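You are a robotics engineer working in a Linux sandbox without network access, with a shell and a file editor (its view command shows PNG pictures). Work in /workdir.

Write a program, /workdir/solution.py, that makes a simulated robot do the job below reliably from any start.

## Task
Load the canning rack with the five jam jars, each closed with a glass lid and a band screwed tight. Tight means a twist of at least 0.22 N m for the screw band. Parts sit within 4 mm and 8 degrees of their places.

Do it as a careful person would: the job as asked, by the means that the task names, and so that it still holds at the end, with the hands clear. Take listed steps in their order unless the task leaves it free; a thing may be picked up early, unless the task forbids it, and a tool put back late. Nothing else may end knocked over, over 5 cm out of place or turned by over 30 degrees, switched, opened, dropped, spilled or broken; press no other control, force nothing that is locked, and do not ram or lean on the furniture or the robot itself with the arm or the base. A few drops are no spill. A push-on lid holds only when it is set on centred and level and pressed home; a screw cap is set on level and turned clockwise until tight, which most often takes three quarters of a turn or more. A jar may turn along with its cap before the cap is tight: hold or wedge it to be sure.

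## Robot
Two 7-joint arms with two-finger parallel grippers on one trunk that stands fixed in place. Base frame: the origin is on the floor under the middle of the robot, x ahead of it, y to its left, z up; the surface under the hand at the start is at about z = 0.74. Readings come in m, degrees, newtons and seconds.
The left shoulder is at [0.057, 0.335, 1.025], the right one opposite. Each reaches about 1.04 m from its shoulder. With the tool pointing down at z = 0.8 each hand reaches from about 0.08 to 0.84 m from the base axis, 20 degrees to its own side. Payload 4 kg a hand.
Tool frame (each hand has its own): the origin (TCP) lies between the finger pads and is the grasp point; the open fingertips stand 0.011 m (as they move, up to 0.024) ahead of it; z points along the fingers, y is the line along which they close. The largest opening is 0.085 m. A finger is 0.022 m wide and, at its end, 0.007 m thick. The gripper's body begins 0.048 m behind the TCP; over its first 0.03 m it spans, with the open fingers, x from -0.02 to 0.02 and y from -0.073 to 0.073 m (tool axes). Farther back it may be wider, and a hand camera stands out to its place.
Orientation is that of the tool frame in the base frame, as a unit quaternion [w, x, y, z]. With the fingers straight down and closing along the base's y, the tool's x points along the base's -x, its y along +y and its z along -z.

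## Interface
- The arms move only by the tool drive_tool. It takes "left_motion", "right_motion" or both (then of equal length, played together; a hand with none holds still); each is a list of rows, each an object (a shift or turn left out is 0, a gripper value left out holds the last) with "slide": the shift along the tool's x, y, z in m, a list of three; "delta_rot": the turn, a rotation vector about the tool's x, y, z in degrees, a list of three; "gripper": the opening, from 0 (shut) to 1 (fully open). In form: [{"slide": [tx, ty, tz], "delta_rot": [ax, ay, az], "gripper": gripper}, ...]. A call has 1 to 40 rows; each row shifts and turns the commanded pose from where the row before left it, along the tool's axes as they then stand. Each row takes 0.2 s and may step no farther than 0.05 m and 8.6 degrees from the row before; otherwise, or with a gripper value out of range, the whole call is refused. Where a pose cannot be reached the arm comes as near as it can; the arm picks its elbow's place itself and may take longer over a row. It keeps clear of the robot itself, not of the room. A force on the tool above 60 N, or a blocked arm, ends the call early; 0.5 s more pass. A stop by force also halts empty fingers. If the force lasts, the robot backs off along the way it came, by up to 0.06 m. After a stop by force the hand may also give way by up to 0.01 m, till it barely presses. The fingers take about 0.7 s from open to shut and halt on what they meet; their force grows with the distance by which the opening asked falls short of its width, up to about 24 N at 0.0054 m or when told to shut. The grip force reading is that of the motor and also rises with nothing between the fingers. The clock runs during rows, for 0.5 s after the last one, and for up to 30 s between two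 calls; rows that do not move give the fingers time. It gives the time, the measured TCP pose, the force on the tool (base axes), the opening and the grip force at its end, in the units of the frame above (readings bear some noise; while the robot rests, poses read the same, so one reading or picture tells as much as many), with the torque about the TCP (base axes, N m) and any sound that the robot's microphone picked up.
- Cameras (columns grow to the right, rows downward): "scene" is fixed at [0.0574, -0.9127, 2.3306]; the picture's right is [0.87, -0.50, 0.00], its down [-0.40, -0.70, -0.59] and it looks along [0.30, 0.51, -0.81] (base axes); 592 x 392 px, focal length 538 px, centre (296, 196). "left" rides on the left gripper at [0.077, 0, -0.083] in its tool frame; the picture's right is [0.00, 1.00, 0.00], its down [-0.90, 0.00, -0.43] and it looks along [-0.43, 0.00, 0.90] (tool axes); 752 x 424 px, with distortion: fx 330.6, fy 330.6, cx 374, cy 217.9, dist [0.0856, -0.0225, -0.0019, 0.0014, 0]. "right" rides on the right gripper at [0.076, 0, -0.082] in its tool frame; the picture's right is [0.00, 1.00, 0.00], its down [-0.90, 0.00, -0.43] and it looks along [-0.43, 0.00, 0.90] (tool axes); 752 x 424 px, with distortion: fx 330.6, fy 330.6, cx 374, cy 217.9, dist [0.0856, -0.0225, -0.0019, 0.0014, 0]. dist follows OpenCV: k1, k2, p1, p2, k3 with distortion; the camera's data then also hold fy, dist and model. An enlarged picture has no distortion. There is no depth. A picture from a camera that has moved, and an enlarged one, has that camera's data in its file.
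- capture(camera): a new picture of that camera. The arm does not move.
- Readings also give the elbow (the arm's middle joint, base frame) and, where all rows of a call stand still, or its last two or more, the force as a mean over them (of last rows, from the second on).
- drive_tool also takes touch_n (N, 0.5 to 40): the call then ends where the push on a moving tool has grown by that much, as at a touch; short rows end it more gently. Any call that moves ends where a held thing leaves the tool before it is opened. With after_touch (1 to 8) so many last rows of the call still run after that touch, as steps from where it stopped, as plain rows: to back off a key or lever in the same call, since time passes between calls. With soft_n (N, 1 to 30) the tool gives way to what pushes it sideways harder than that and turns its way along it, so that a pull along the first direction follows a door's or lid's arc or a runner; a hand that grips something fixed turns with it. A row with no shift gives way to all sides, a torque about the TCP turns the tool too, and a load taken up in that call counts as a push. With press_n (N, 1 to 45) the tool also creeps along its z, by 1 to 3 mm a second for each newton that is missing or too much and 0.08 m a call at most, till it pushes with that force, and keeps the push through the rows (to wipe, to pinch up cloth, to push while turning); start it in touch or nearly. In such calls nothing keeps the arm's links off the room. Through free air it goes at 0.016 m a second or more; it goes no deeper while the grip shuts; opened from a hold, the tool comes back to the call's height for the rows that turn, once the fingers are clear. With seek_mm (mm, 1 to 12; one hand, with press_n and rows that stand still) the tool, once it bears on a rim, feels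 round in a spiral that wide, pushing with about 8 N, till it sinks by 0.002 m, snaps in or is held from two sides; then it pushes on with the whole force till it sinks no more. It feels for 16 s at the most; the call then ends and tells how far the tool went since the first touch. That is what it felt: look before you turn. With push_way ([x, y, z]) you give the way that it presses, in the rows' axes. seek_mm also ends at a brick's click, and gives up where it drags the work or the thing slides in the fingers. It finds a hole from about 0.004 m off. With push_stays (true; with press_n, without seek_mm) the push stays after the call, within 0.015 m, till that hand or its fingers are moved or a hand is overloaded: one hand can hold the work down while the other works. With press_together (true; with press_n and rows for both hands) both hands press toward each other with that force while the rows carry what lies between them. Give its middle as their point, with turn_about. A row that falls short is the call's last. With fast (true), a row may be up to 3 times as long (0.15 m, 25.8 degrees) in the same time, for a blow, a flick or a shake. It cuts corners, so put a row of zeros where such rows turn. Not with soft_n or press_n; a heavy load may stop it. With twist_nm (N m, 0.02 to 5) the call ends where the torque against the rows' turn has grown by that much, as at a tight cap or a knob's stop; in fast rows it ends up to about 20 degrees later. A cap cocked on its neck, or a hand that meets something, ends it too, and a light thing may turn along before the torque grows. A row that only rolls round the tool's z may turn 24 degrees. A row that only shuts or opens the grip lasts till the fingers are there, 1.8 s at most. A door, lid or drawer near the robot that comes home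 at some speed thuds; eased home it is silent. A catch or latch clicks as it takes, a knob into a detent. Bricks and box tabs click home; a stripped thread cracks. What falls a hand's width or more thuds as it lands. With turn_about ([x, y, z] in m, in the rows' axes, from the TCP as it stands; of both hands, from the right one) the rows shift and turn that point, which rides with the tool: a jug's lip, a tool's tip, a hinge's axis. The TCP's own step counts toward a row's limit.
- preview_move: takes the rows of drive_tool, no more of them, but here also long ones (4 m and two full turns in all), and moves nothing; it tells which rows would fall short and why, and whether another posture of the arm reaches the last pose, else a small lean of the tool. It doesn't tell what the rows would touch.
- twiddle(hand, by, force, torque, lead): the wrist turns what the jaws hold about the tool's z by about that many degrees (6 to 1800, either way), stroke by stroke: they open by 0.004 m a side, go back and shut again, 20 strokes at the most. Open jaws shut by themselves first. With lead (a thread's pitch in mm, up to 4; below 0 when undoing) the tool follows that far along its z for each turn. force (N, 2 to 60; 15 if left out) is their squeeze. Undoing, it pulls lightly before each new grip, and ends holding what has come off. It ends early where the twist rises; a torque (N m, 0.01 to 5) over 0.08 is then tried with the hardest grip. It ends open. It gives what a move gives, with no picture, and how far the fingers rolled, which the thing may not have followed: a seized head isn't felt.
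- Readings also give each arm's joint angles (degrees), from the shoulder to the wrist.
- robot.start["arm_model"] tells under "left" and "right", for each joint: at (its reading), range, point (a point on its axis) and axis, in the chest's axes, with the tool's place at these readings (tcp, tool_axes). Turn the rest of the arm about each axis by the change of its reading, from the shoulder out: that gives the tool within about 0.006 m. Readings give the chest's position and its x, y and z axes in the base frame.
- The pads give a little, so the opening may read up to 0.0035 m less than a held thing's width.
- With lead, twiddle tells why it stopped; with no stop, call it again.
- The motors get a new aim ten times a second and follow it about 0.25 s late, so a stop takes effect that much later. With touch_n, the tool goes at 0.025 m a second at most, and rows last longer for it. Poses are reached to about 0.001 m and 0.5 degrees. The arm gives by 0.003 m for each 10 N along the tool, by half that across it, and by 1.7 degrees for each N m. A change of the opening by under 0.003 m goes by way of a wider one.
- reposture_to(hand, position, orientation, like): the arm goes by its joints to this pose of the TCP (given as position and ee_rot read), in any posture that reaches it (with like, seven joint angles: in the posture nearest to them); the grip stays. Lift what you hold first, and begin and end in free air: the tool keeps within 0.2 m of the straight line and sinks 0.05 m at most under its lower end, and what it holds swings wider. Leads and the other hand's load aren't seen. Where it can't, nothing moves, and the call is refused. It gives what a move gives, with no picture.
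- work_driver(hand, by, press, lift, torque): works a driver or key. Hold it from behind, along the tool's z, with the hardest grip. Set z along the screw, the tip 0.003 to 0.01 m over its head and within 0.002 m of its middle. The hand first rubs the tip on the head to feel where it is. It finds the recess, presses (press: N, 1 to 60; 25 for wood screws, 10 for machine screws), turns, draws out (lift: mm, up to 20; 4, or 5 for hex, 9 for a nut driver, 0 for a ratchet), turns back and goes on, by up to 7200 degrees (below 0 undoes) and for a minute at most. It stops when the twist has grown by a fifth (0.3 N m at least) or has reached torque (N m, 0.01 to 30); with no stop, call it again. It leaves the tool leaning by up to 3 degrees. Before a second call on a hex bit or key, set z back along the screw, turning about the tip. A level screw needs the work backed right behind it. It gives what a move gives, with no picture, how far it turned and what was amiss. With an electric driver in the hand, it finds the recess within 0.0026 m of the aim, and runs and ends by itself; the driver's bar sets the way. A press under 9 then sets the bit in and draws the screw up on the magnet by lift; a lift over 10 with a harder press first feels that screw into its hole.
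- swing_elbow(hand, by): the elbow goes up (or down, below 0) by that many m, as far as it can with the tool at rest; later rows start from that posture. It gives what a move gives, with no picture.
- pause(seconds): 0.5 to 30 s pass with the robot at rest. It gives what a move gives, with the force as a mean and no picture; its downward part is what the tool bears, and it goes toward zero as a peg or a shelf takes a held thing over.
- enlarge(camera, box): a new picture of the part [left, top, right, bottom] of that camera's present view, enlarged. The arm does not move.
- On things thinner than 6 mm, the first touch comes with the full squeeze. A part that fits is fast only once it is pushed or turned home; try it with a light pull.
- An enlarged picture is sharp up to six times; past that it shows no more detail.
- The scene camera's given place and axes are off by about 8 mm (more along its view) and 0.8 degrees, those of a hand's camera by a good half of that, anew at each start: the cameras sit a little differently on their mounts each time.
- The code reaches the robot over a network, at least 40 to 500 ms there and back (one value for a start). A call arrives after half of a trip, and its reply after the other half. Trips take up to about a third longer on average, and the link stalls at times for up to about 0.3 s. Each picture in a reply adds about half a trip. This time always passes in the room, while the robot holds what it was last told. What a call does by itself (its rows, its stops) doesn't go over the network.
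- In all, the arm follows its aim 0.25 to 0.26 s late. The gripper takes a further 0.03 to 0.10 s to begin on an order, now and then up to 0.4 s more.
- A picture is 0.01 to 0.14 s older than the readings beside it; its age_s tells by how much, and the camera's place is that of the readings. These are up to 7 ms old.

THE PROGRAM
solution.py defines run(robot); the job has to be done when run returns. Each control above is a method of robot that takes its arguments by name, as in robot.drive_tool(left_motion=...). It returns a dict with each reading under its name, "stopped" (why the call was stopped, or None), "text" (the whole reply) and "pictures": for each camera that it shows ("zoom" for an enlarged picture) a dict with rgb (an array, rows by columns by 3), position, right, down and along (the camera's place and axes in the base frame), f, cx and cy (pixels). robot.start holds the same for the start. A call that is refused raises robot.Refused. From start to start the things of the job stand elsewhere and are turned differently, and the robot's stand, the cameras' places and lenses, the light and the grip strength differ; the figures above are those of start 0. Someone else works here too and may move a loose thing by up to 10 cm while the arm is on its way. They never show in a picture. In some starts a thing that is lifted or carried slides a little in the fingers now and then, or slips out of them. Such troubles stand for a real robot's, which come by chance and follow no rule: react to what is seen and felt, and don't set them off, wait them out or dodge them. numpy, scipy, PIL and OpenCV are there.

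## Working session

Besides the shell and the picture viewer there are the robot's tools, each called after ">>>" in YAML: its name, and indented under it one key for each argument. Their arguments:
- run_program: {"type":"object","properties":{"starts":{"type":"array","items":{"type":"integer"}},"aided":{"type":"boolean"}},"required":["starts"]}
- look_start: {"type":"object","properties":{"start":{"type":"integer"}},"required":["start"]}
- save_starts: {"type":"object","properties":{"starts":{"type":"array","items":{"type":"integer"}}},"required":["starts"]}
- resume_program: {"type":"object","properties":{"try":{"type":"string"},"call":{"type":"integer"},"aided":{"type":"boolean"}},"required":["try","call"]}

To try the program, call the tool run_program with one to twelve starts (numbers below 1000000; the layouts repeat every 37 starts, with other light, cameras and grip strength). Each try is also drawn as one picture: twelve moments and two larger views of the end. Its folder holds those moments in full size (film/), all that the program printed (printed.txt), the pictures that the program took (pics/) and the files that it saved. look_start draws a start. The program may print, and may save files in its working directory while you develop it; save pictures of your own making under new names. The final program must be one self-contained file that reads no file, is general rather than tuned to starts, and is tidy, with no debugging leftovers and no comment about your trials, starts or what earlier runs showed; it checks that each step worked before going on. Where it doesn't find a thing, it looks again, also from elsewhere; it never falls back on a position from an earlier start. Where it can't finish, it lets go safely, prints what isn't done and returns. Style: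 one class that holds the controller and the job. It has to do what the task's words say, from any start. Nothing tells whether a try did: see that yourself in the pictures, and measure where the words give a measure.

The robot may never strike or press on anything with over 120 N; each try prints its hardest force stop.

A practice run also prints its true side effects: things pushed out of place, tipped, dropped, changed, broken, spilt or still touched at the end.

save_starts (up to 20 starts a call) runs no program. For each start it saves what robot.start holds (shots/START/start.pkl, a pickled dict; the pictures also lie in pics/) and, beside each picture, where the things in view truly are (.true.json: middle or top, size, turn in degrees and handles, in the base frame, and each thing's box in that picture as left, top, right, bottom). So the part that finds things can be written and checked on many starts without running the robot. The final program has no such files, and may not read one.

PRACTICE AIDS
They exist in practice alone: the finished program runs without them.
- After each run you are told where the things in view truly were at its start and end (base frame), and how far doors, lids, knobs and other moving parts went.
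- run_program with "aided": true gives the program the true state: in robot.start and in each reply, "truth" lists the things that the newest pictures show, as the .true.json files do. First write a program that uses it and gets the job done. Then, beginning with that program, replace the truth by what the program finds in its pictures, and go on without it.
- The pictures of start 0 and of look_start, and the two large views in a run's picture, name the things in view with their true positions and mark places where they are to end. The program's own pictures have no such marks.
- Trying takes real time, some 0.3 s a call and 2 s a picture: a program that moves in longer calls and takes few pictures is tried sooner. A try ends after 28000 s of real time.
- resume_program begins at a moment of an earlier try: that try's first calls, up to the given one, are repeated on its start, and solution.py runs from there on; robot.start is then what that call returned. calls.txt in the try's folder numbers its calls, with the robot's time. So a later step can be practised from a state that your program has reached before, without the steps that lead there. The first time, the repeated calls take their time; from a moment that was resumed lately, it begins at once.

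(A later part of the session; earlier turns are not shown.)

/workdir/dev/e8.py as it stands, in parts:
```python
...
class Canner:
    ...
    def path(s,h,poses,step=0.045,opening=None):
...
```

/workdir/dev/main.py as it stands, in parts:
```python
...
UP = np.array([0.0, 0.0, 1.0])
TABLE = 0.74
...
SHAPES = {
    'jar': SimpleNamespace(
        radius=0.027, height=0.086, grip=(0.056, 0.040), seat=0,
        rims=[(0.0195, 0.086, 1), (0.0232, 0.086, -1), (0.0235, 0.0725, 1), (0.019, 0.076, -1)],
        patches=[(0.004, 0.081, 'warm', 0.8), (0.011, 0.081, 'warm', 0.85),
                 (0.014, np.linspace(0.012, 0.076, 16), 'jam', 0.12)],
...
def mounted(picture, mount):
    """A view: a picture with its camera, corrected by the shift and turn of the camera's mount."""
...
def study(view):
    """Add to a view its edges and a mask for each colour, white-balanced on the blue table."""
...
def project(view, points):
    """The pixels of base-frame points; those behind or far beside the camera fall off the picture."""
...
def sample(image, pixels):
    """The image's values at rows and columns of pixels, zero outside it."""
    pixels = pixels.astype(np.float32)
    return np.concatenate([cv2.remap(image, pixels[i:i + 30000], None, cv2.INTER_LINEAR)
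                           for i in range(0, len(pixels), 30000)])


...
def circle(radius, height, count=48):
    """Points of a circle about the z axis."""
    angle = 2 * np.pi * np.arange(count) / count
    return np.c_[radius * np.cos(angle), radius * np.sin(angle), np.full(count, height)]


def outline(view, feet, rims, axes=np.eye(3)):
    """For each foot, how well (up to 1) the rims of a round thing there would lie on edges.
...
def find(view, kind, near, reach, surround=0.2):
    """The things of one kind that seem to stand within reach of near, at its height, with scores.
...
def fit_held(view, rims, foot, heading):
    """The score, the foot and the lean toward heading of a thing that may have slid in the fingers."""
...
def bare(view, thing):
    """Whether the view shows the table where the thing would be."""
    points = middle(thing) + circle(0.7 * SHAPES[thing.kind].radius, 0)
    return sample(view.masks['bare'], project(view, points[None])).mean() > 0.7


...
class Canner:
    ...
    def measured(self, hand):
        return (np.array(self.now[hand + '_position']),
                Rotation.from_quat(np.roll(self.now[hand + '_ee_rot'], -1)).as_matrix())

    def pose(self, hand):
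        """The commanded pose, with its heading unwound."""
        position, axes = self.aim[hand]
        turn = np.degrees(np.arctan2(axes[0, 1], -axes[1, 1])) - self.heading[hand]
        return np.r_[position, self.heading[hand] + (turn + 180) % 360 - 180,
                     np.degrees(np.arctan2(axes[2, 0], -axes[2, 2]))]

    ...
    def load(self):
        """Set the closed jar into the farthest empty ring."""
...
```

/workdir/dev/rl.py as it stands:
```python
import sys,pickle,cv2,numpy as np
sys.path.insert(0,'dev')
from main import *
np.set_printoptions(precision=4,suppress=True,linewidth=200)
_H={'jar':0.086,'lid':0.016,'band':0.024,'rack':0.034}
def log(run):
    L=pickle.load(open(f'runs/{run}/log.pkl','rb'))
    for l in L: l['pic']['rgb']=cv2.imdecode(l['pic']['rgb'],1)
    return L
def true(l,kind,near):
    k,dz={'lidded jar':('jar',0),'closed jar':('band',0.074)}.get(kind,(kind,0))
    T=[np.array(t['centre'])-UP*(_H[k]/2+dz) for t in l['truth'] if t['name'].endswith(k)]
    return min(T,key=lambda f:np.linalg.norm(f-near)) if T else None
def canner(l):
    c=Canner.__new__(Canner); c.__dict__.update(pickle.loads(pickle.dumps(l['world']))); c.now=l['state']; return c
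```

```bash
cd /workdir && cat > tmp/h1.py <<'E'
import sys; sys.path.insert(0,'dev')
from rl import *
L=log('024_start20')
ov=[l for l in L if 'overview' in l['tag']][:4]
c=canner([l for l in L if 'sight' in l['tag']][0])
views=[study(mounted(l['pic'],c.mount[l['cam']])) for l in ov]
T={}
for l in ov:
    for t in l['truth']:
        if t['name'].endswith('jar'): T[tuple(t['centre'])]=1
ims=[]
for p in T:
    foot=np.r_[p[:2],TABLE]; th=SimpleNamespace(kind='jar',foot=foot)
    for k in ('jar','lidded jar'): print(p,k,[('%.2f'%max([f.score for f in find(v,k,foot,0.015)],default=0))+('b' if bare(v,th) else '') for v in views])
    for v in views[:2]:
        px=project(v,foot+0.07*UP).astype(int)
        if 0<px[0]<752 and 0<px[1]<424:
            print('   ',[round(float(sample(v.masks[col],project(v,foot+circle(r,h,16)[None])).mean()),2) for r,h,col,s in SHAPES['jar'].patches],v.rgb[tuple(project(v,foot+0.081*UP).astype(int)[::-1].clip(0,[423,751]))])
            im=np.pad(v.rgb,((40,40),(40,40),(0,0)))[px[1]:px[1]+80,px[0]:px[0]+80]
            ims.append(cv2.resize(im,None,fx=2.5,fy=2.5,interpolation=cv2.INTER_CUBIC))
top=np.hstack(ims); bot=np.hstack([views[0].rgb,views[1].rgb]); w=min(top.shape[1],bot.shape[1])
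cv2.imwrite('tmp/a.png',np.vstack([top[:,:w],bot[:,:w]])[...,::-1])
E
python tmp/h1.py
```

```text
(0.388, 0.087, 0.783) jar ['0.78', '0.00', '0.00', '0.00']
(0.388, 0.087, 0.783) lidded jar ['0.00', '0.00', '0.00', '0.00']
    [1.0, 1.0, 0.5] [235 173  45]
(0.656, 0.303, 0.783) jar ['0.45', '0.80', '0.00', '0.00']
(0.656, 0.303, 0.783) lidded jar ['0.00', '0.00', '0.00', '0.00']
    [1.0, 0.69, 0.25] [231 155  51]
    [1.0, 1.0, 0.81] [239 154  28]
(0.337, 0.263, 0.783) jar ['0.44', '0.00', '0.00', '0.00']
(0.337, 0.263, 0.783) lidded jar ['0.59', '0.00', '0.00', '0.00']
    [0.75, 0.88, 0.19] [236 215 165]
(0.594, 0.514, 0.783) jar ['0.00', '0.00', '0.00', '0.00']
(0.594, 0.514, 0.783) lidded jar ['0.59', '0.00', '0.00', '0.00']
    [0.0, 0.25, 0.19] [227 211 190]
    [1.0, 0.62, 0.19] [222 147  42]
(0.44, 0.207, 0.783) jar ['0.81', '0.00', '0.00', '0.00']
(0.44, 0.207, 0.783) lidded jar ['0.00', '0.00', '0.00', '0.00']
    [1.0, 1.0, 0.5] [233 159  35]
```

View /workdir/tmp/a.png

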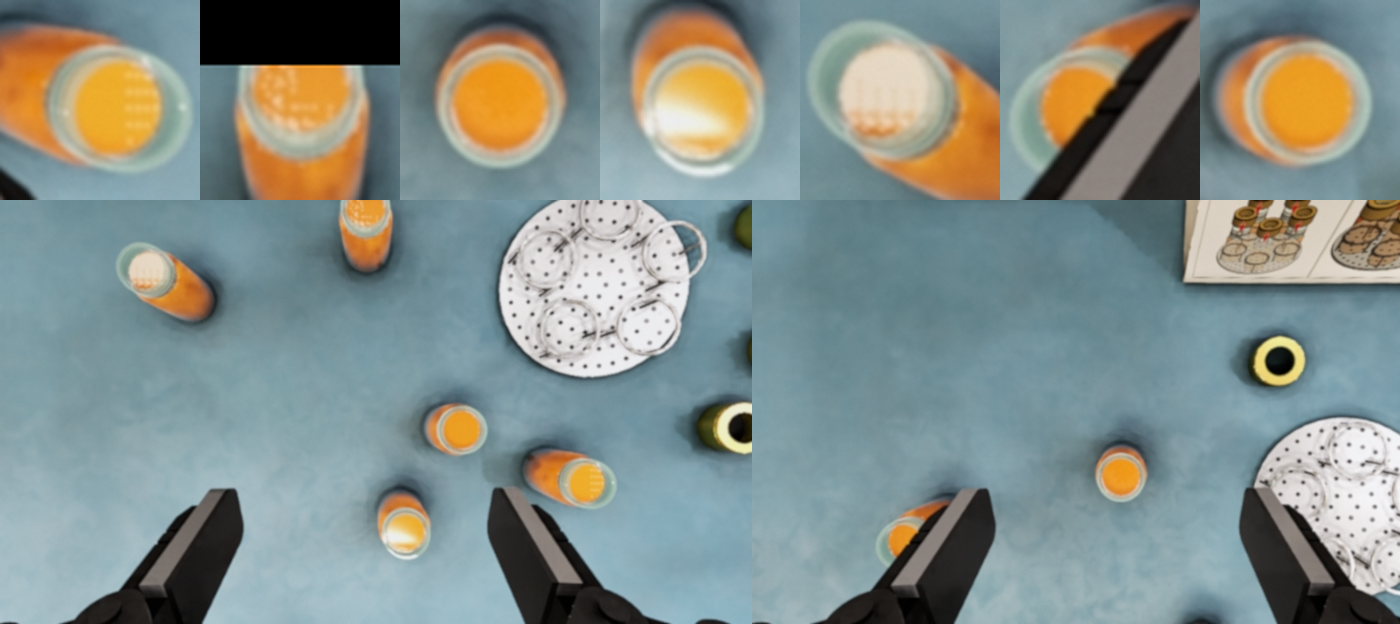

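```bash
cd /workdir && awk '$1>=330 && $1<=412 || /^At/ && ++n<3' runs/024_start27/printed.txt | cut -c1-230 | head -40; cat dev/dump.py; python dev/dump.py tmp/a.png 2 1 '024_start27:?' | awk '$2>355 && $2<380' | head
```

```text
331 623.5 reposture left [0.38 0.58 0.97 0.   0.  ] [-37.4, 17.5, 1.0, 100.3, -0.4, 62.0, 38.4]
335 632.8 locate closed jar True [0.4168 0.1415 0.74  ] err [-1.2  0.5  0. ] tilt 0 yaw -13.0
337 635.1 locate closed jar True [0.4168 0.1415 0.74  ] err [-1.2  0.5  0. ] tilt 0 yaw -13.0
340 640.8 take_hold left closed jar [  0.4168   0.1415   0.8277 -28.3574   0.    ] 0.0555 [0.2, 0.4, -0.5] [17.1, 31.7, -14.9, 112.0, 12.9, 37.9, -11.6] [ 0.42 -0.   37.68  0.08]
At 643.1 s: stopped in row 5 (left hand): the held thing left the tool; the commanded pose is now the measured one
345 651.9 locate ring True [0.6863 0.0746 0.745 ] err [-0.2  0.6  0. ] tilt 0 yaw -178.0
347 654.8 locate ring True [0.6863 0.0746 0.745 ] err [-0.2  0.5  0. ] tilt 0 yaw -178.0
349 660.3 locate ring True [0.6864 0.0744 0.745 ] err [-0.1  0.3  0. ] tilt 0 yaw -178.0
349 660.3 inspect_rack [False, False, True, False, False]
358 675.1 take_stock 8 [('closed jar', 0.86), ('closed jar', 0.83), ('jar', 0.81), ('jar', 0.79), ('lid', 0.84), ('lid', 0.83), ('band', 0.92), ('band', 0.88)]
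361 684.5 locate closed jar True [0.415  0.1457 0.74  ] err [-0.   0.7  0. ] tilt 0 yaw -26.0
363 686.8 locate closed jar True [0.415  0.1457 0.74  ] err [-0.   0.7  0. ] tilt 0 yaw -26.0
367 693.2 take_hold left closed jar [  0.4151   0.1457   0.8293 -27.8505  10.    ] 0.0564 [-2.5, -0.7, 2.9] [7.0, 28.9, -27.1, 122.3, 32.6, 24.9, -31.1] [ 0.37  0.01 21.53 -0.02]
370 698.5 locate ring True [0.7511 0.1254 0.745 ] err [-0.2  0.6  0. ] tilt 0 yaw -178.0
370 698.5 check_grip 0 [-0.0155 -0.      0.0887] 10.0 err [-0.5  0.6  0.6] tilt 0 yaw -65.0
At 702.9 s: stopped in row 7 (left hand): the arm was blocked (hand on something outside); the commanded pose is now the measured one
375 706.5 check_grip 4 [-0.014   0.      0.0699] 11.3 err [-1.5  2.5 -1.6] tilt 3 yaw -25.0
379 713.8 move touch True [-0.6, -0.1, -2.8] short 18.2
386 725.0 locate ring True [0.6865 0.0745 0.745 ] err [-1.   0.5  0. ] tilt 0 yaw -178.0
386 725.0 inspect_rack [False, False, True, False, False]
395 739.5 take_stock 8 [('closed jar', 0.99), ('closed jar', 0.86), ('jar', 0.82), ('jar', 0.8), ('lid', 0.84), ('lid', 0.83), ('band', 0.92), ('band', 0.87)]
398 750.3 locate closed jar True [0.618  0.0017 0.74  ] err [0.  0.7 0. ] tilt 0 yaw -24.0
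400 752.0 locate closed jar True [0.618 0.002 0.74 ] err [0. 1. 0.] tilt 0 yaw -24.0
405 759.0 take_hold left closed jar [  0.6181   0.0019   0.8293 -30.7651  10.    ] 0.0561 [0.8, 0.3, 0.1] [15.7, 54.3, -31.1, 69.7, 31.9, 53.8, -20.1] [ 0.61 -0.02 50.11  0.09]
408 763.5 locate ring True [0.7512 0.1253 0.745 ] err [-1.2  0.5  0. ] tilt 0 yaw -178.0
408 763.5 check_grip 4 [-0.0145 -0.      0.0866] 10.1 err [-0.8 -0.7  1.2] tilt 0 yaw -40.0
import sys,pickle,cv2,numpy as np
from PIL import Image,ImageDraw
out,cols,sc,*items=sys.argv[1:]; cols=int(cols); sc=float(sc); ims=[]; cache={}
for it in items:
    run,idx=it.split(':')
    if run not in cache: cache[run]=pickle.load(open(f'runs/{run}/log.pkl','rb'))
    L=cache[run]
    if idx=='?': print([(i,l['tag'][-24:]) for i,l in enumerate(L)]); continue
    for i in idx.split(','):
        l=L[int(i)]; im=Image.fromarray(cv2.imdecode(l['pic']['rgb'],1)); im=im.resize((int(im.width*sc),int(im.height*sc)),Image.LANCZOS); ImageDraw.Draw(im).text((3,3),f"{run} {i} {l['tag'][-30:]}",fill=(255,255,0)); ims.append(im)
if ims:
    w=max(i.width for i in ims); h=max(i.height for i in ims); W=Image.new('RGB',(w*cols,h*((len(ims)+cols-1)//cols)))
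    for k,i in enumerate(ims): W.paste(i,(w*(k%cols),h*(k//cols)))
    W.save(out)
```

View /workdir/runs/024_start27/film.png

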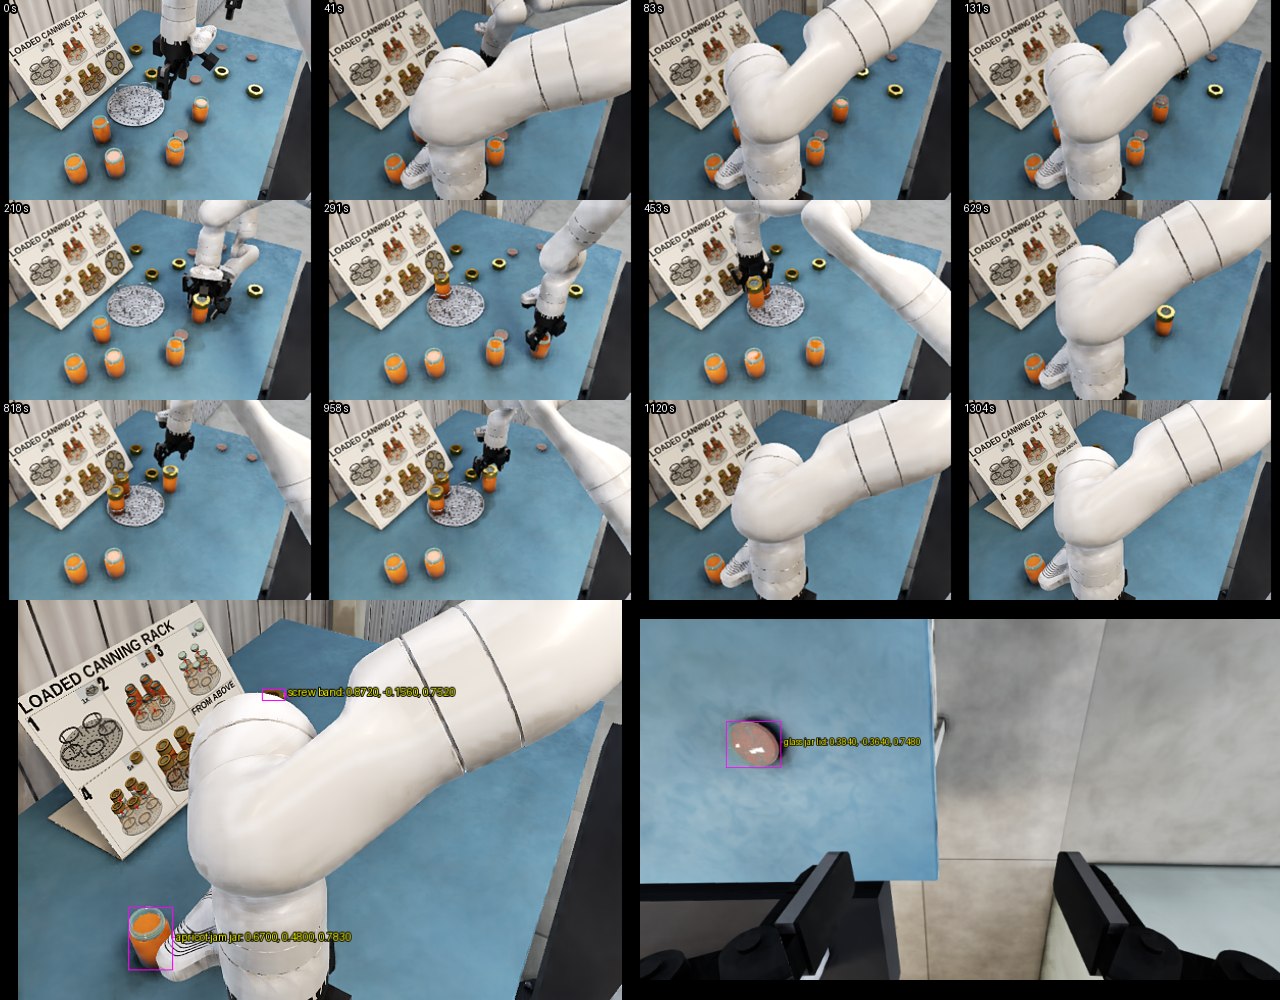

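```bash
cd /workdir && awk '$1>=226 && $1<=242' runs/024_start27/printed.txt | cut -c1-200; cat > tmp/h2.py <<'E'
import sys; sys.path.insert(0,'dev')
from rl import *
L=log('024_start27'); ims=[]
for i,l in enumerate(L):
    if l['call'] in (345,347,349,370):
        c=canner(l); v=study(mounted(l['pic'],c.mount[l['cam']]))
        print(i,l['call'],[(t['centre'],t['tilt']) for t in l['truth'] if t['name'].endswith('band') and t['centre'][2]>0.8],[bool(r.filled) for r in c.rings])
        for g in c.rings: print('   ',g.foot,[(f.foot-g.foot,round(f.score,2)) for f in find(v,'closed jar',g.foot,0.009,0)],[round(float(sample(v.masks[col],project(v,g.foot+circle(r,h,16)[None])).mean()),2) for r,h,col,s in SHAPES['closed jar'].patches]) if g.foot[0]>0.7 else 0
        ims.append(v.rgb)
cv2.imwrite('tmp/a.png',np.vstack([np.hstack(ims[:2]),np.hstack(ims[2:])])[...,::-1])
E
python tmp/h2.py
```

```text
230 443.4 take_hold left closed jar [  0.3377   0.1985   0.8277 -25.829    0.    ] 0.0557 [1.0, 0.3, -1.0] [10.8, 23.9, -18.6, 128.8, 15.4, 29.6, -15.5] [ 0.33  0.   28.52 -0.1 ]
233 448.4 locate ring True [0.7225 0.2028 0.745 ] err [-0.5  0.6  0. ] tilt 0 yaw -178.0
233 448.4 check_grip 4 [-0.0028  0.      0.0863] 1.7 err [-1.8  2.8  1.3] tilt 0 yaw -144.0
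239 456.0 move touch True [-1.0, 0.2, -2.2] short 11.9
240 456.9 put closed jar [  0.7226   0.2026   0.8332 -41.2424   1.7471] dz 2.1 err [-0.5 -0.9  1.1] tilt 2 yaw -144.0 [0.1, 0.1, -3.0]
60 345 [([0.724, 0.202, 0.831], 0), ([0.751, 0.125, 0.831], 0), ([0.415, 0.145, 0.826], 0)] [False, True, True, False, False]
    [0.7508 0.1255 0.745 ] [] [1.0, 1.0]
    [0.7225 0.2028 0.745 ] [(array([ 0.0012, -0.0003,  0.    ]), np.float64(0.83))] [1.0, 1.0]
61 347 [([0.724, 0.202, 0.831], 0), ([0.751, 0.125, 0.831], 0), ([0.415, 0.145, 0.826], 0)] [False, True, True, False, False]
    [0.7511 0.1254 0.745 ] [] [1.0, 1.0]
    [0.7229 0.2027 0.745 ] [(array([0.0008, 0.0003, 0.    ]), np.float64(0.8))] [1.0, 1.0]
62 349 [([0.724, 0.202, 0.831], 0), ([0.751, 0.125, 0.831], 0), ([0.415, 0.145, 0.826], 0)] [False, True, True, False, False]
    [0.7511 0.1253 0.745 ] [] [1.0, 1.0]
    [0.7228 0.2026 0.745 ] [(array([0.0008, 0.    , 0.    ]), np.float64(0.78))] [1.0, 1.0]
69 370 [([0.724, 0.202, 0.831], 0), ([0.751, 0.125, 0.831], 0), ([0.727, 0.18, 0.96], 0)] [False, False, True, False, False]
    [0.7512 0.1251 0.745 ] [(array([-0.0005,  0.0013,  0.    ]), np.float64(0.78))] [1.0, 1.0]
    [0.723  0.2024 0.745 ] [] [0.62, 0.0]
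```

View /workdir/tmp/a.png

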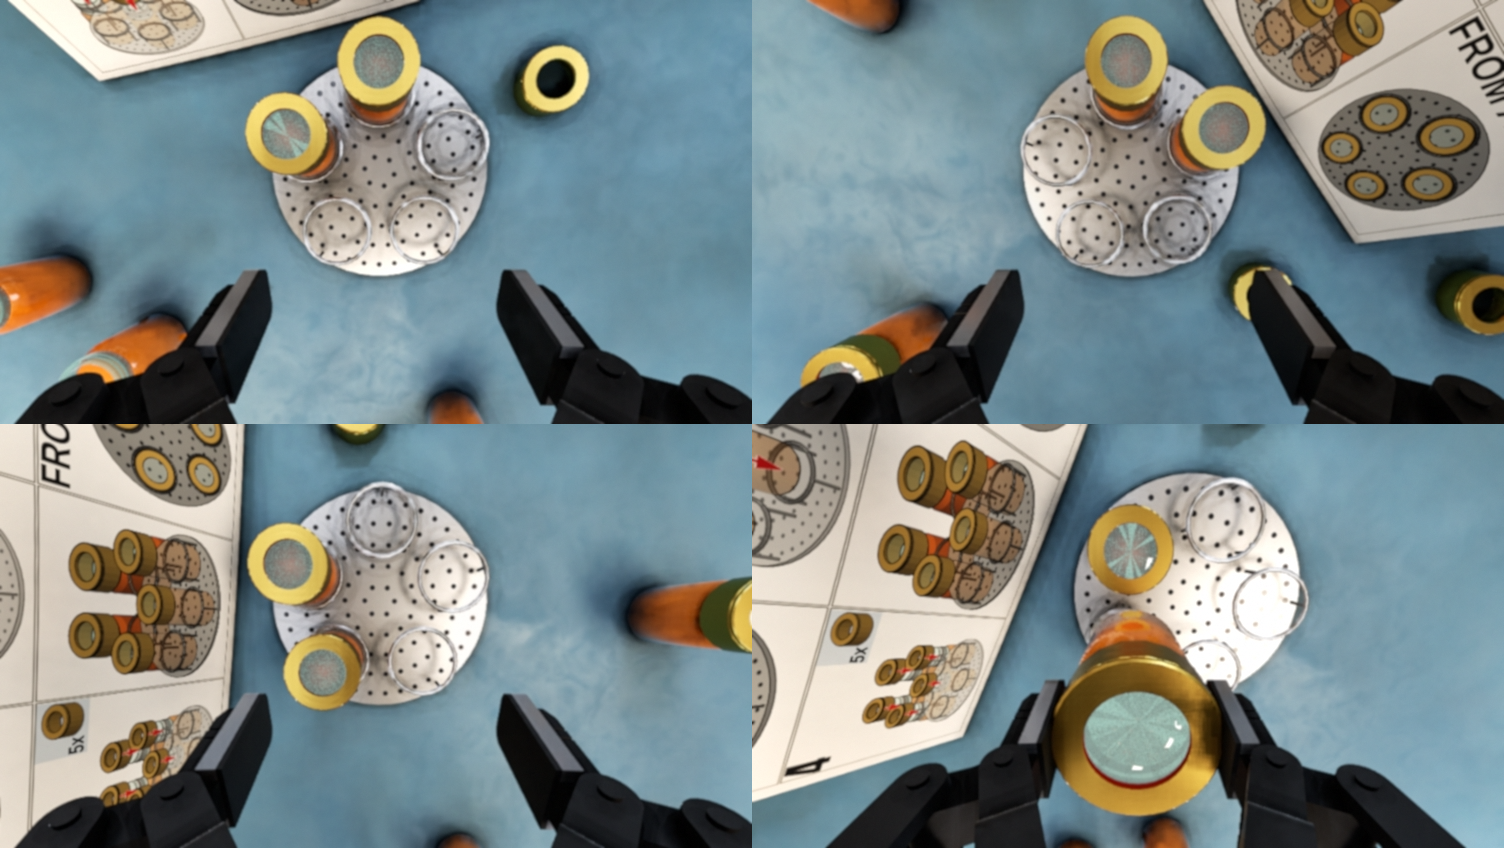

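```bash
cd /workdir && f(){ awk -v a=$2 -v b=$3 '$1+0>=a && $1+0<=b' runs/024_start$1/printed.txt | grep -v 'take_hold\|reposture' | sed 's/  */ /g' | cut -c1-$4; echo; }; f 25 358 446 170;  f 25 460 472 170; f 25 495 512 170; f 19 238 277 170
```

```text
360 698.0 locate jar True [0.421 0.1395 0.74 ] err [ 0. -0.5 0. ] tilt 0 yaw 4.0
360 698.0 check_grip 0 [-0.0048 -0. 0.0289] 20.0 err [0.8 1.1 0. ] tilt 1 yaw 131.0
364 703.7 move touch True [0.0, -0.4, 0.0] short 10.0
365 704.6 put lid [ 0.4177 0.1352 0.8478 52.6126 20. ] dz 0.1 err [0.8 0.4 0.1] tilt 0 yaw 131.0 [-0.7, 1.2, -0.5]
369 710.8 locate band True [ 0.6971 -0.4087 0.74 ] err [ 0.1 -0.7 0. ] tilt 0 yaw -104.0
371 712.8 locate band True [ 0.6976 -0.4082 0.74 ] err [ 0.6 -0.2 0. ] tilt 0 yaw -104.0
378 727.4 locate lidded jar True [0.4203 0.1393 0.74 ] err [-0.7 -0.7 0. ] tilt 0 yaw 3.0
378 727.4 check_grip 0 [0.0002 0. 0.0227] 0.0 err [-1.1 0.1 0.1] tilt 0 yaw 92.0
382 732.5 move touch True [-0.3, 0.8, 0.3] short 22.8
387 736.6 locate lidded jar True [0.4205 0.1395 0.74 ] err [-0.5 -0.5 0. ] tilt 0 yaw 3.0
387 736.6 check_grip 0 [0.0002 0. 0.0227] 0.0 err [-0.7 0.3 -0.1] tilt 0 yaw 93.0
391 741.7 move touch True [-0.2, -0.7, -0.7] short 22.7
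396 745.7 locate lidded jar True [0.4205 0.1395 0.74 ] err [-0.5 -0.5 0. ] tilt 0 yaw 3.0
396 745.7 check_grip 0 [0.0002 0. 0.0227] 0.0 err [-1.3 -0.4 0. ] tilt 0 yaw 93.0
402 752.5 move touch True [0.8, -0.5, 0.5] short 22.0
407 756.5 locate lidded jar True [0.4205 0.1395 0.74 ] err [-0.5 -0.5 0. ] tilt 0 yaw 3.0
407 756.5 check_grip 0 [0.0002 0. 0.0227] 0.0 err [-0.5 0.1 0.1] tilt 1 yaw 93.0
411 761.6 move touch True [0.5, 0.0, -0.2] short 23.0
416 765.5 locate lidded jar True [0.4213 0.1403 0.74 ] err [0.3 0.3 0. ] tilt 0 yaw 3.0
416 765.5 check_grip 0 [0.0002 0. 0.0227] 0.0 err [-0.5 0.2 -0.1] tilt 0 yaw 93.0
420 771.0 move touch True [0.4, -0.9, 0.7] short 15.4
421 771.9 put band [ 0.4199 0.1415 0.8481 192.5454 0. ] dz 5.4 err [-0.7 -0.6 0.4] tilt 0 yaw 93.0 [0.6, -1.2, -0.2]
422 780.2 stroke 280 [0.4196 0.1407 0.842 ] [-0.3, -0.2, -2.8] band err [ 1.3 -0.7 -5. ] tilt 0 yaw 172.0 jar err [ 1.3 -0.7 -1. ] tilt 0 yaw -151.0
426 790.8 locate closed jar True [0.4193 0.1413 0.746 ] err [-0.7 0.3 2. ] tilt 0 yaw 172.0
428 792.2 locate closed jar True [0.419 0.1413 0.746 ] err [-1. 0.3 2. ] tilt 0 yaw 172.0
432 802.8 stroke 190 [0.4195 0.1415 0.8421] [1.1, 0.3, 0.6] band err [-1. 0.3 -2. ] tilt 0 yaw -18.0 jar err [-1. 0.3 0. ] tilt 0 yaw -159.0
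441 837.2 twist_home False -85 -87 [0.08, 0.19, 0.02] [1.2, 1.0, 0.0] band err [-1. 0.3 -1. ] tilt 0 yaw -73.0 jar err [-1. 0.3 0. ] tilt 0 yaw -158.0
445 847.6 twist_home False -85 -87 [-0.01, -0.04, 0.02] [-0.4, -0.2, -0.2] band err [-1. 0.3 0. ] tilt 0 yaw -128.0 jar err [-1. 0.3 0. ] tilt 0 yaw -158.0

460 883.7 locate closed jar True [0.4205 0.1408 0.74 ] err [ 0.5 -0.2 0. ] tilt 0 yaw -173.0
462 885.3 locate closed jar True [0.4203 0.1403 0.74 ] err [ 0.3 -0.7 0. ] tilt 0 yaw -173.0
467 894.0 locate ring True [0.6037 0.0414 0.745 ] err [0.5 0.4 0. ] tilt 0 yaw -90.0
467 894.0 check_grip 4 [-0.013 0. 0.0916] 5.5 err [-12.3 -5.5 -3.2] tilt 0 yaw 168.0
471 899.5 move touch True [-0.4, -1.1, -1.6] short 33.9

495 937.7 take_stock 4 [('jar', 0.84), ('lidded jar', 0.59), ('lid', 0.85), ('band', 0.93)]
512 964.8 take_stock 4 [('jar', 0.85), ('closed jar', 0.84), ('lid', 0.85), ('band', 0.93)]

242 459.3 locate jar True [0.36 0.181 0.74 ] err [1. 1. 0.] tilt 0 yaw -32.0
242 459.3 check_grip 0 [0.0001 0. 0.0273] 0.0 err [1.1 0.2 0.1] tilt 1 yaw 93.0
248 465.6 move touch True [-0.8, 0.3, 1.0] short 11.2
249 466.4 put lid [ 0.36 0.1809 0.8475 59.5296 0. ] dz 1.2 err [ 0.8 -0.2 0.2] tilt 0 yaw 93.0 [0.1, 1.0, 0.0]
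253 472.2 locate band True [ 0.6954 -0.2853 0.74 ] err [ 0.4 -0.3 0. ] tilt 0 yaw 26.0
255 474.0 locate band True [ 0.6954 -0.2848 0.74 ] err [0.4 0.2 0. ] tilt 0 yaw 26.0
260 486.3 locate lidded jar True [0.3588 0.1803 0.74 ] err [-0.2 0.3 0. ] tilt 0 yaw -32.0
260 486.3 check_grip 0 [0.0001 0. 0.0234] 0.0 err [-0.6 -0.4 0. ] tilt 0 yaw -139.0
264 491.1 move touch True [0.7, -1.1, -0.3] short 15.0
265 491.9 put band [ 0.3588 0.1803 0.8484 199.5781 0. ] dz 6.4 err [-1.1 -0.3 -0.6] tilt 1 yaw -139.0 [-0.3, 0.1, -0.1]
266 500.1 stroke 280 [0.358 0.1798 0.8434] [0.6, 0.1, -3.6] band err [ 0.8 -0.7 -6. ] tilt 1 yaw -59.0 jar err [ 0.8 0.3 -1. ] tilt 1 yaw -151.0
271 512.2 locate closed jar True [0.358 0.1803 0.748 ] err [-1. 0.3 3. ] tilt 0 yaw -59.0
273 513.6 locate closed jar True [0.3585 0.1808 0.746 ] err [-0.5 0.8 1. ] tilt 0 yaw -59.0
277 523.8 stroke 190 [0.3588 0.1822 0.8427] [0.4, 1.8, 2.1] band err [-1.5 -2.2 -3. ] tilt 1 yaw 111.0 jar err [-0.5 -2.2 0. ] tilt 1 yaw -164.0
```

```bash
cd /workdir && f(){ awk -v a=$2 -v b=$3 '$1+0>=a && $1+0<=b' runs/024_start$1/printed.txt | sed 's/  */ /g' | cut -c1-$4; echo; }; f 25 463 530 150; cat > tmp/h3.py <<'E'
import sys; sys.path.insert(0,'dev')
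from rl import *
ims=[]
for run,calls in (('024_start25',(467,)),('024_start24',(502,)),('024_start18',(321,)),('024_start22',(579,))):
  for l in log(run):
    if l['call'] in calls:
        c=canner(l); v=study(mounted(l['pic'],c.mount[l['cam']])); h=c.held; p,R=c.measured(h.hand); f0=p+R@h.offset; hd=c.pose(h.hand)[3]
        s,f,lean=fit_held(v,SHAPES[h.kind].rims,f0,hd); t=true(l,h.kind,f0); print(run,s,(f-f0)*1e3,lean,'true',(t-f0)*1e3,outline(v,f0[None],SHAPES[h.kind].rims))
        im=v.rgb.copy()
        for ft,A,col in ((f0,np.eye(3),(255,0,0)),(f,Rotation.from_euler('yz',[lean,hd],degrees=True).as_matrix(),(0,0,255))):
            for r,z,_ in SHAPES[h.kind].rims:
                for q in project(v,ft+circle(r,z)@A.T): cv2.circle(im,tuple(np.round(q).astype(int)),1,col,-1)
        ims.append(cv2.resize(im[124:,226:526],None,fx=1.3,fy=1.3))
cv2.imwrite('tmp/a.png',np.hstack(ims)[...,::-1])
E
python tmp/h3.py
```

```text
464 890.2 take_hold right closed jar [ 0.4203 0.1403 0.8277 52.7614 0. ] 0.0564 [-1.0, 1.3, -0.1] [47.4, 50.1, -9.7, 70.9, 8.3, 59.3, -4.8] [ 0.61 -0.
467 894.0 locate ring True [0.6037 0.0414 0.745 ] err [0.5 0.4 0. ] tilt 0 yaw -90.0
467 894.0 check_grip 4 [-0.013 0. 0.0916] 5.5 err [-12.3 -5.5 -3.2] tilt 0 yaw 168.0
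471 899.5 move touch True [-0.4, -1.1, -1.6] short 33.9
476 903.9 check_grip 4 [-0.0094 0. 0.0887] 5.4 err [-0.7 -0.2 -0.8] tilt 5 yaw 175.0
479 909.4 move touch True [0.4, -0.6, -1.9] short 20.0
486 922.2 locate ring True [ 0.7296 -0.0007 0.745 ] err [-0.4 -0.6 0. ] tilt 0 yaw -90.0
486 922.2 inspect_rack [True, True, False, False, True]
495 937.7 take_stock 4 [('jar', 0.84), ('lidded jar', 0.59), ('lid', 0.85), ('band', 0.93)]
512 964.8 take_stock 4 [('jar', 0.85), ('closed jar', 0.84), ('lid', 0.85), ('band', 0.93)]
514 973.9 locate closed jar True [0.5445 0.1044 0.74 ] err [-0.5 -0.6 0. ] tilt 0 yaw 175.0
516 975.2 locate closed jar True [0.544 0.1044 0.74 ] err [-1. -0.6 0. ] tilt 0 yaw 175.0
519 980.8 take_hold left closed jar [ 0.544 0.1044 0.8277 -25.2922 0. ] 0.0561 [0.6, 0.0, -1.0] [23.2, 43.2, -2.5, 85.2, 2.1, 51.6, -1.1] [ 0.55 -0. 5
522 984.0 locate ring True [0.6024 0.0406 0.745 ] err [-1. -0.7 0. ] tilt 0 yaw -90.0
522 984.0 check_grip 0 [0.0001 0. 0.0872] 0.0 err [-0.3 -0. 0.2] tilt 0 yaw -168.0
528 991.9 move touch True [0.1, 0.2, -2.4] short 10.3
529 992.8 put closed jar [ 0.6023 0.0406 0.8325 -8.328 0. ] dz 0.2 err [-0.3 0.9 0.2] tilt 0 yaw -168.0 [0.4, 0.1, -1.5]

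024_start25 0.5359962743703524 [-9.682  -8.0925 -3.5157] 5.4516324416454545 true [ 1.9728 -1.7201 -0.3048] [0.3468]
024_start24 0.7047457397617581 [4.8924 0.2918 2.7838] -0.30949892992077227 true [ 1.2674  0.3863 -0.1015] [0.413]
024_start18 0.7342288714190688 [-1.091  -2.1648  0.3809] 1.4299447173838185 true [ 0.5824 -0.9165 -0.7006] [0.4761]
024_start22 0.7114484539088604 [2.2122 2.3852 2.4079] 0.0870990077907523 true [ 0.7371  0.1306 -0.2   ] [0.5404]
```

View /workdir/tmp/a.png

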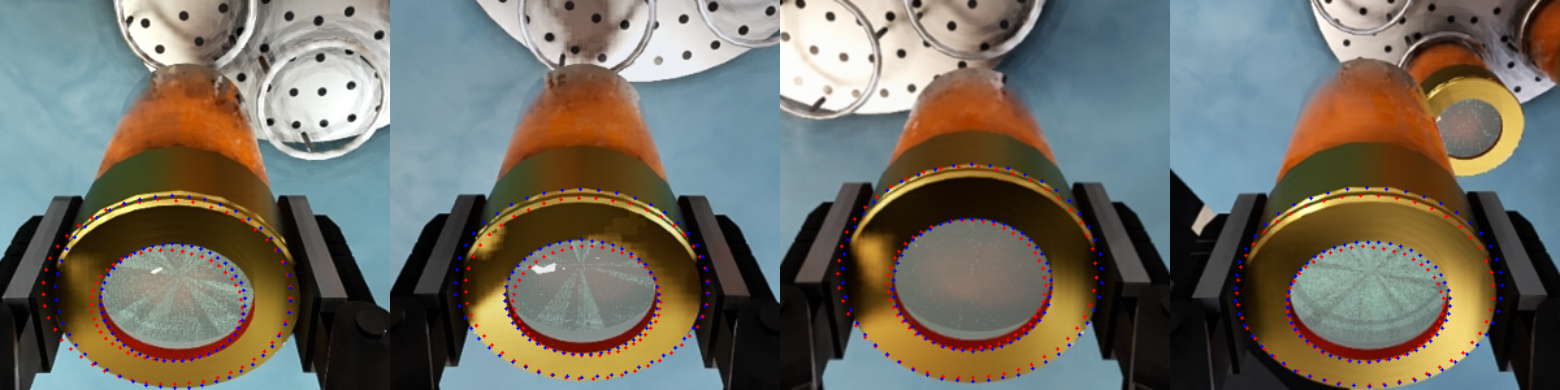

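```bash
cd /workdir && cat > tmp/k0.py <<'E'
import sys,glob; sys.path.insert(0,'dev')
from rl import *
D=[]
for d in sorted(glob.glob('runs/02[034]*/log.pkl')+glob.glob('runs/015*/log.pkl')+sum((glob.glob('runs/'+a+'*/log.pkl') for a in sys.argv[1:]),[])):
    if '024_start27' in d or '024_start20' in d: continue
    last=None
    for l in pickle.load(open(d,'rb')):
        h=l['world'].get('held')
        if h is None: last=None; continue
        if last is not None or not l['truth']: continue
        last=1; c=canner(l); p,R=c.measured(h.hand); f0=p+R@h.offset
        if h.kind not in ('jar','lid','band','closed jar') or abs(c.pose(h.hand)[4]-h.tilt)>1: continue
        T={}
        for k,z in {'jar':[('jar',0.043)],'lid':[('lid',0.008)],'band':[('band',0.012)],'closed jar':[('jar',0.043),('band',0.086)]}[h.kind]:
            X=[t for t in l['truth'] if t['name'].endswith(k)]
            if X:
                t=min(X,key=lambda t:np.linalg.norm(t['centre']-f0-z*UP))
                if np.linalg.norm(t['centre']-f0-z*UP)<0.04: T[z]=(np.array(t['centre']),t['tilt'])
        if T: D.append(dict(run=d[5:-8],call=l['call'],pic=l['pic'],mount=c.mount[l['cam']],kind=h.kind,f0=f0,heading=c.pose(h.hand)[3],T=T,tilt=h.tilt))
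pickle.dump(D,open('tmp/held.pkl','wb'))
for k in ('jar','lid','band','closed jar'):
    X=[d for d in D if d['kind']==k]; print(k,len(X))
    for d in X:
        A=Rotation.from_euler('z',d['heading'],degrees=True).as_matrix()
        e=[((t-d['f0']-z*UP)@A*1e3).round(1) for z,(t,_) in d['T'].items()]; tl=max(t[1] for t in d['T'].values())
        if max(np.linalg.norm(x) for x in e)>2.7 or tl>2: print('  ',d['run'],d['call'],*e,tl,'tilt',d['tilt'])
E
python tmp/k0.py
```

```text
jar 95
   023_start10 279 [ 0.9  0.4 -5.1] 0 tilt 0.0
   024_start25 241 [ 0.9 -0.4 -2.8] 0 tilt 0.0
lid 105
   023_start17 449 [-6.2 -0.7  0.4] 0 tilt 0
band 106
   023_start10 512 [-2.8 -0.1 -0.7] 1 tilt 20.0
closed jar 108
   015_start0 145 [-0.9 -0.4 -3. ] [-0.9 -0.4 -3. ] 0 tilt 0.0
   015_start0 244 [-0.6 -0.2 -3. ] [-0.6 -0.2 -3. ] 0 tilt 0.0
   015_start0 342 [-1.1  0.7 -3. ] [-1.1  0.7 -3. ] 0 tilt 0.0
   015_start0 443 [-1.4  0.2 -3. ] [-1.4  0.2 -3. ] 0 tilt 0.0
   015_start0 565 [-1.5  0.6 -3. ] [-1.5  0.6 -3. ] 0 tilt 0.0
   015_start12 138 [ 1.   0.4 -3. ] [ 1.   0.4 -3. ] 0 tilt 30.0
   015_start12 253 [-2.  -0.4 -3. ] [-2.  -0.4 -3. ] 0 tilt 10.0
   015_start12 359 [-0.  -0.5 -3. ] [-0.  -0.5 -3. ] 0 tilt 20.0
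   015_start7 588 [-2.3 -0.1 -3. ] [-2.3 -0.1 -3. ] 0 tilt 0.0
   023_start13 484 [ 4.9 -3.3  3. ] [2.4 0.  2. ] 6 tilt 0.0
```

```bash
cd /workdir && cat > tmp/k1.py <<'E'
import sys; sys.path.insert(0,'dev')
from rl import *
D=[d for d in pickle.load(open('tmp/held.pkl','rb')) if not d['run'].startswith('015')]
def view(d):
    p=dict(d['pic']); p['rgb']=cv2.imdecode(p['rgb'],1); return study(mounted(p,d['mount']))
def errs(d,foot,lean):
    A=Rotation.from_euler('z',d['heading'],degrees=True).as_matrix(); ax=Rotation.from_euler('yz',[lean,d['heading']],degrees=True).as_matrix()[:,2]
    t=np.mean([t-z*UP for z,(t,_) in d['T'].items()],0); return np.r_[(foot-t)@A*1e3,lean]
if __name__=='__main__':
    # mean edge response of near / far half circles in the (r,z) plane, after a lateral-only alignment
    out=[]
    for kind,zs in (('closed jar',np.arange(-0.004,0.104,0.0005)),('jar',np.arange(-0.004,0.104,0.0005))):
        rs=np.arange(0.012,0.032,0.00025); M=np.zeros((2,len(zs),len(rs))); n=0
        for d in [d for d in D if d['kind']==kind][::2]:
            v=view(d); t=np.mean([t-z*UP for z,(t,_) in d['T'].items()],0); n+=1
            R,Z=np.meshgrid(rs,zs); P=t+R.ravel()[:,None,None]*circle(1,0)+Z.ravel()[:,None,None]*UP; px=project(v,P)
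            al=np.angle((np.roll(px,1,1)-np.roll(px,-1,1))@[1,1j]); e=-((sample(v.edges,px)@[1,1j])*np.exp(-2j*al)).real
            near=np.sum((v.origin-P)*circle(1,0),2)>=0
            for k,m in enumerate((near,~near)): M[k]+=((e*m).sum(1)/m.sum(1)).reshape(R.shape)
        M/=n
        from scipy.ndimage import maximum_filter
        for k in (0,1):
            pk=np.argwhere((M[k]==maximum_filter(M[k],(25,25)))&(M[k]>0.15)); print(kind,['near','far'][k],[(round(rs[j]*1e3,2).item(),round(zs[i]*1e3,1).item(),round(M[k,i,j],2).item()) for i,j in pk])
            out.append(M[k,::-1])
    cv2.imwrite('tmp/a.png',cv2.resize((np.hstack(out)*400).clip(0,255).astype(np.uint8),None,fx=2,fy=3))
E
python tmp/k1.py
```

```text
closed jar near [(26.75, 4.0, 0.48), (26.0, 27.5, 0.49), (27.5, 73.0, 0.61), (28.25, 97.0, 0.64), (17.5, 98.0, 0.65)]
closed jar far [(28.25, 86.0, 0.32), (17.5, 95.5, 0.75), (27.25, 98.0, 0.6)]
jar near [(24.5, 17.0, 0.53), (23.5, 72.5, 0.7), (19.0, 85.0, 0.63)]
jar far [(26.75, 21.0, 0.16), (30.0, 65.5, 0.33), (19.25, 75.0, 0.65), (24.25, 82.0, 0.35)]
```

View /workdir/tmp/a.png

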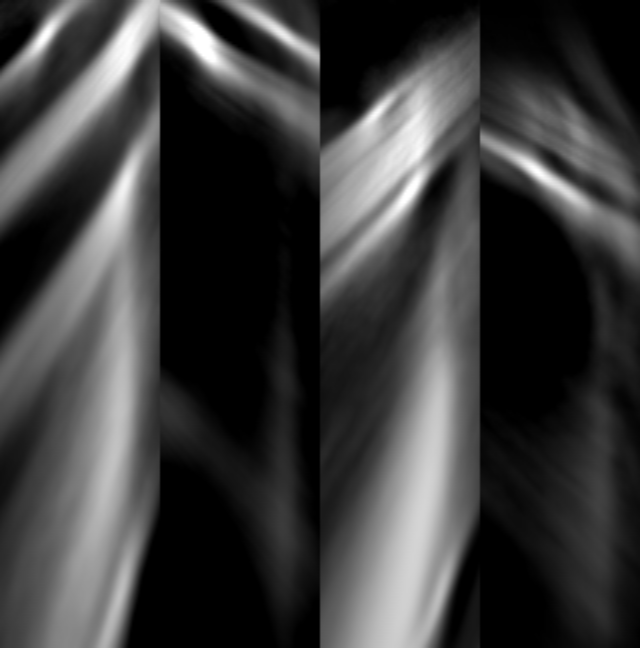

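```bash
cd /workdir && cat > tmp/k2.py <<'E'
import sys,time; sys.path.insert(0,'tmp')
from k1 import *
def fit2(view, rims, foot, heading):
    def axes(lean):
        return Rotation.from_euler('yz', [lean, heading], degrees=True).as_matrix()
    top=max(r[1] for r in rims)*UP
    def feet(shifts,lean): return foot+top-axes(lean)@top+shifts @ axes(0).T / 1000
    def scores(shifts, lean):
        return (outline(view, feet(shifts,lean), rims, axes(lean)) - 0.012 * min(abs(lean), 8) - PEN * np.minimum(np.linalg.norm(shifts, axis=1),10))
    shifts = np.mgrid[-12:13, -2:3:2, -24:9].reshape(3, -1).T
    leans = range(-24, 25, 4)
    table = np.array([scores(shifts, lean) for lean in leans])
    i, k = np.unravel_index(table.argmax(), table.shape)
    guess = np.r_[shifts[k], leans[i] / 2]
    fit = minimize(lambda x: -scores(x[None, :3], 2 * x[3])[0], guess, method='Nelder-Mead',
                   options=dict(initial_simplex=guess + 0.6 * np.eye(5, 4), xatol=0.05, fatol=0.001))
    return -fit.fun, feet(fit.x[:3],2*fit.x[3]), 2 * fit.x[3]
PEN=0.005
J=SHAPES['jar'].rims
tests=[('closed jar','old',fit_held,[(0.0277,0.098,0),(0.017,0.098,0)]),('closed jar','old2',fit2,[(0.0277,0.098,0),(0.017,0.098,0)]),
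('closed jar','A',fit2,[(0.0277,0.098,0),(0.017,0.098,0),(0.0275,0.073,1),(0.0267,0.004,1)]),
('closed jar','B',fit2,[(0.0278,0.0975,0),(0.0175,0.098,1),(0.0175,0.0955,-1),(0.0275,0.073,1),(0.0267,0.004,1)]),
('jar','old',fit_held,J),('jar','old2',fit2,J),('jar','A',fit2,J+[(0.0267,0.004,1)]),
('lid','old',fit_held,SHAPES['lid'].rims),('lid','old2',fit2,SHAPES['lid'].rims),('band','old',fit_held,SHAPES['band'].rims),('band','old2',fit2,SHAPES['band'].rims)]
def one(t):
    kind,name,f,rims=t; E=[];S=[]; t0=time.time(); X=[d for d in D if d['kind']==kind]
    for d in X:
        s,foot,lean=f(view(d),rims,d['f0'],d['heading']); E.append(errs(d,foot,lean)); S.append(s)
    E=np.array(E); return f"{kind} {name} n{len(E)} mean {E.mean(0).round(1)} sd {E.std(0).round(1)} max {abs(E).max(0).round(1)} score {np.percentile(S,[0,50]).round(2)} t {(time.time()-t0)/len(E):.2f}"
if __name__=='__main__':
    import multiprocessing as mp; cv2.setNumThreads(1)
    for r in mp.Pool(3).map(one,tests,1): print(r)
    for k in ('closed jar','jar','lid','band'):
        E=np.array([errs(d,d['f0'],0) for d in D if d['kind']==k]); print(k,'nofit',E.mean(0).round(1),E.std(0).round(1))
E
nproc; OMP_NUM_THREADS=1 timeout 570 python tmp/k2.py
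```

```text
2
closed jar old n88 mean [ 0.3 -0.   0.2  0.1] sd [1.4 0.6 0.9 0.3] max [6.3 1.5 4.4 1.9] score [0.59 0.76] t 0.27
closed jar old2 n88 mean [ 0.3 -0.   0.2  0.2] sd [1.1 0.6 0.7 0.3] max [4.8 2.1 3.6 1.6] score [0.58 0.75] t 0.49
closed jar A n88 mean [-0.2  0.  -0.1  0.2] sd [0.9 0.6 0.5 0.3] max [3.6 2.  2.6 1. ] score [0.48 0.7 ] t 0.92
closed jar B n88 mean [-0.2 -0.  -0.3  0. ] sd [0.9 0.6 0.5 0.3] max [4.3 2.  2.7 1.1] score [0.48 0.73] t 1.10
jar old n77 mean [-0.2 -0.2 -0.9 -0.1] sd [0.8 0.6 0.7 0.2] max [4.3 1.3 4.8 0.7] score [0.29 0.64] t 0.49
jar old2 n77 mean [ 0.1 -0.2 -0.7 -0.2] sd [0.8 0.5 0.4 0.3] max [2.  1.2 1.9 1.1] score [0.38 0.64] t 0.98
jar A n77 mean [-0.2 -0.2 -0.8 -0.1] sd [0.6 0.5 0.5 0.2] max [1.4 1.2 2.3 0.6] score [0.38 0.62] t 1.19
lid old n85 mean [ 0.5 -0.1  0.3  0.2] sd [0.8 0.6 0.5 0.3] max [2.3 1.5 1.6 1.6] score [0.55 0.64] t 0.29
lid old2 n85 mean [ 0.5 -0.1  0.3  0.3] sd [0.8 0.6 0.5 0.6] max [2.6 1.5 1.5 3.4] score [0.55 0.64] t 0.48
band old n85 mean [ 0.5 -0.   0.3  0.2] sd [0.7 0.6 0.5 0.2] max [2.1 1.3 1.6 0.9] score [0.7  0.79] t 0.29
band old2 n85 mean [ 0.5 -0.   0.3  0.1] sd [0.7 0.6 0.6 0.2] max [2.2 1.4 1.7 1.4] score [0.69 0.78] t 0.35
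closed jar nofit [ 0.1  0.2 -0.1  0. ] [1.  0.7 0.5 0. ]
jar nofit [-0.1  0.1  0.2  0. ] [0.8 0.5 0.8 0. ]
lid nofit [ 0.2 -0.  -0.1  0. ] [1.  0.5 0.5 0. ]
band nofit [ 0.1  0.1 -0.1  0. ] [0.8 0.4 0.6 0. ]
```

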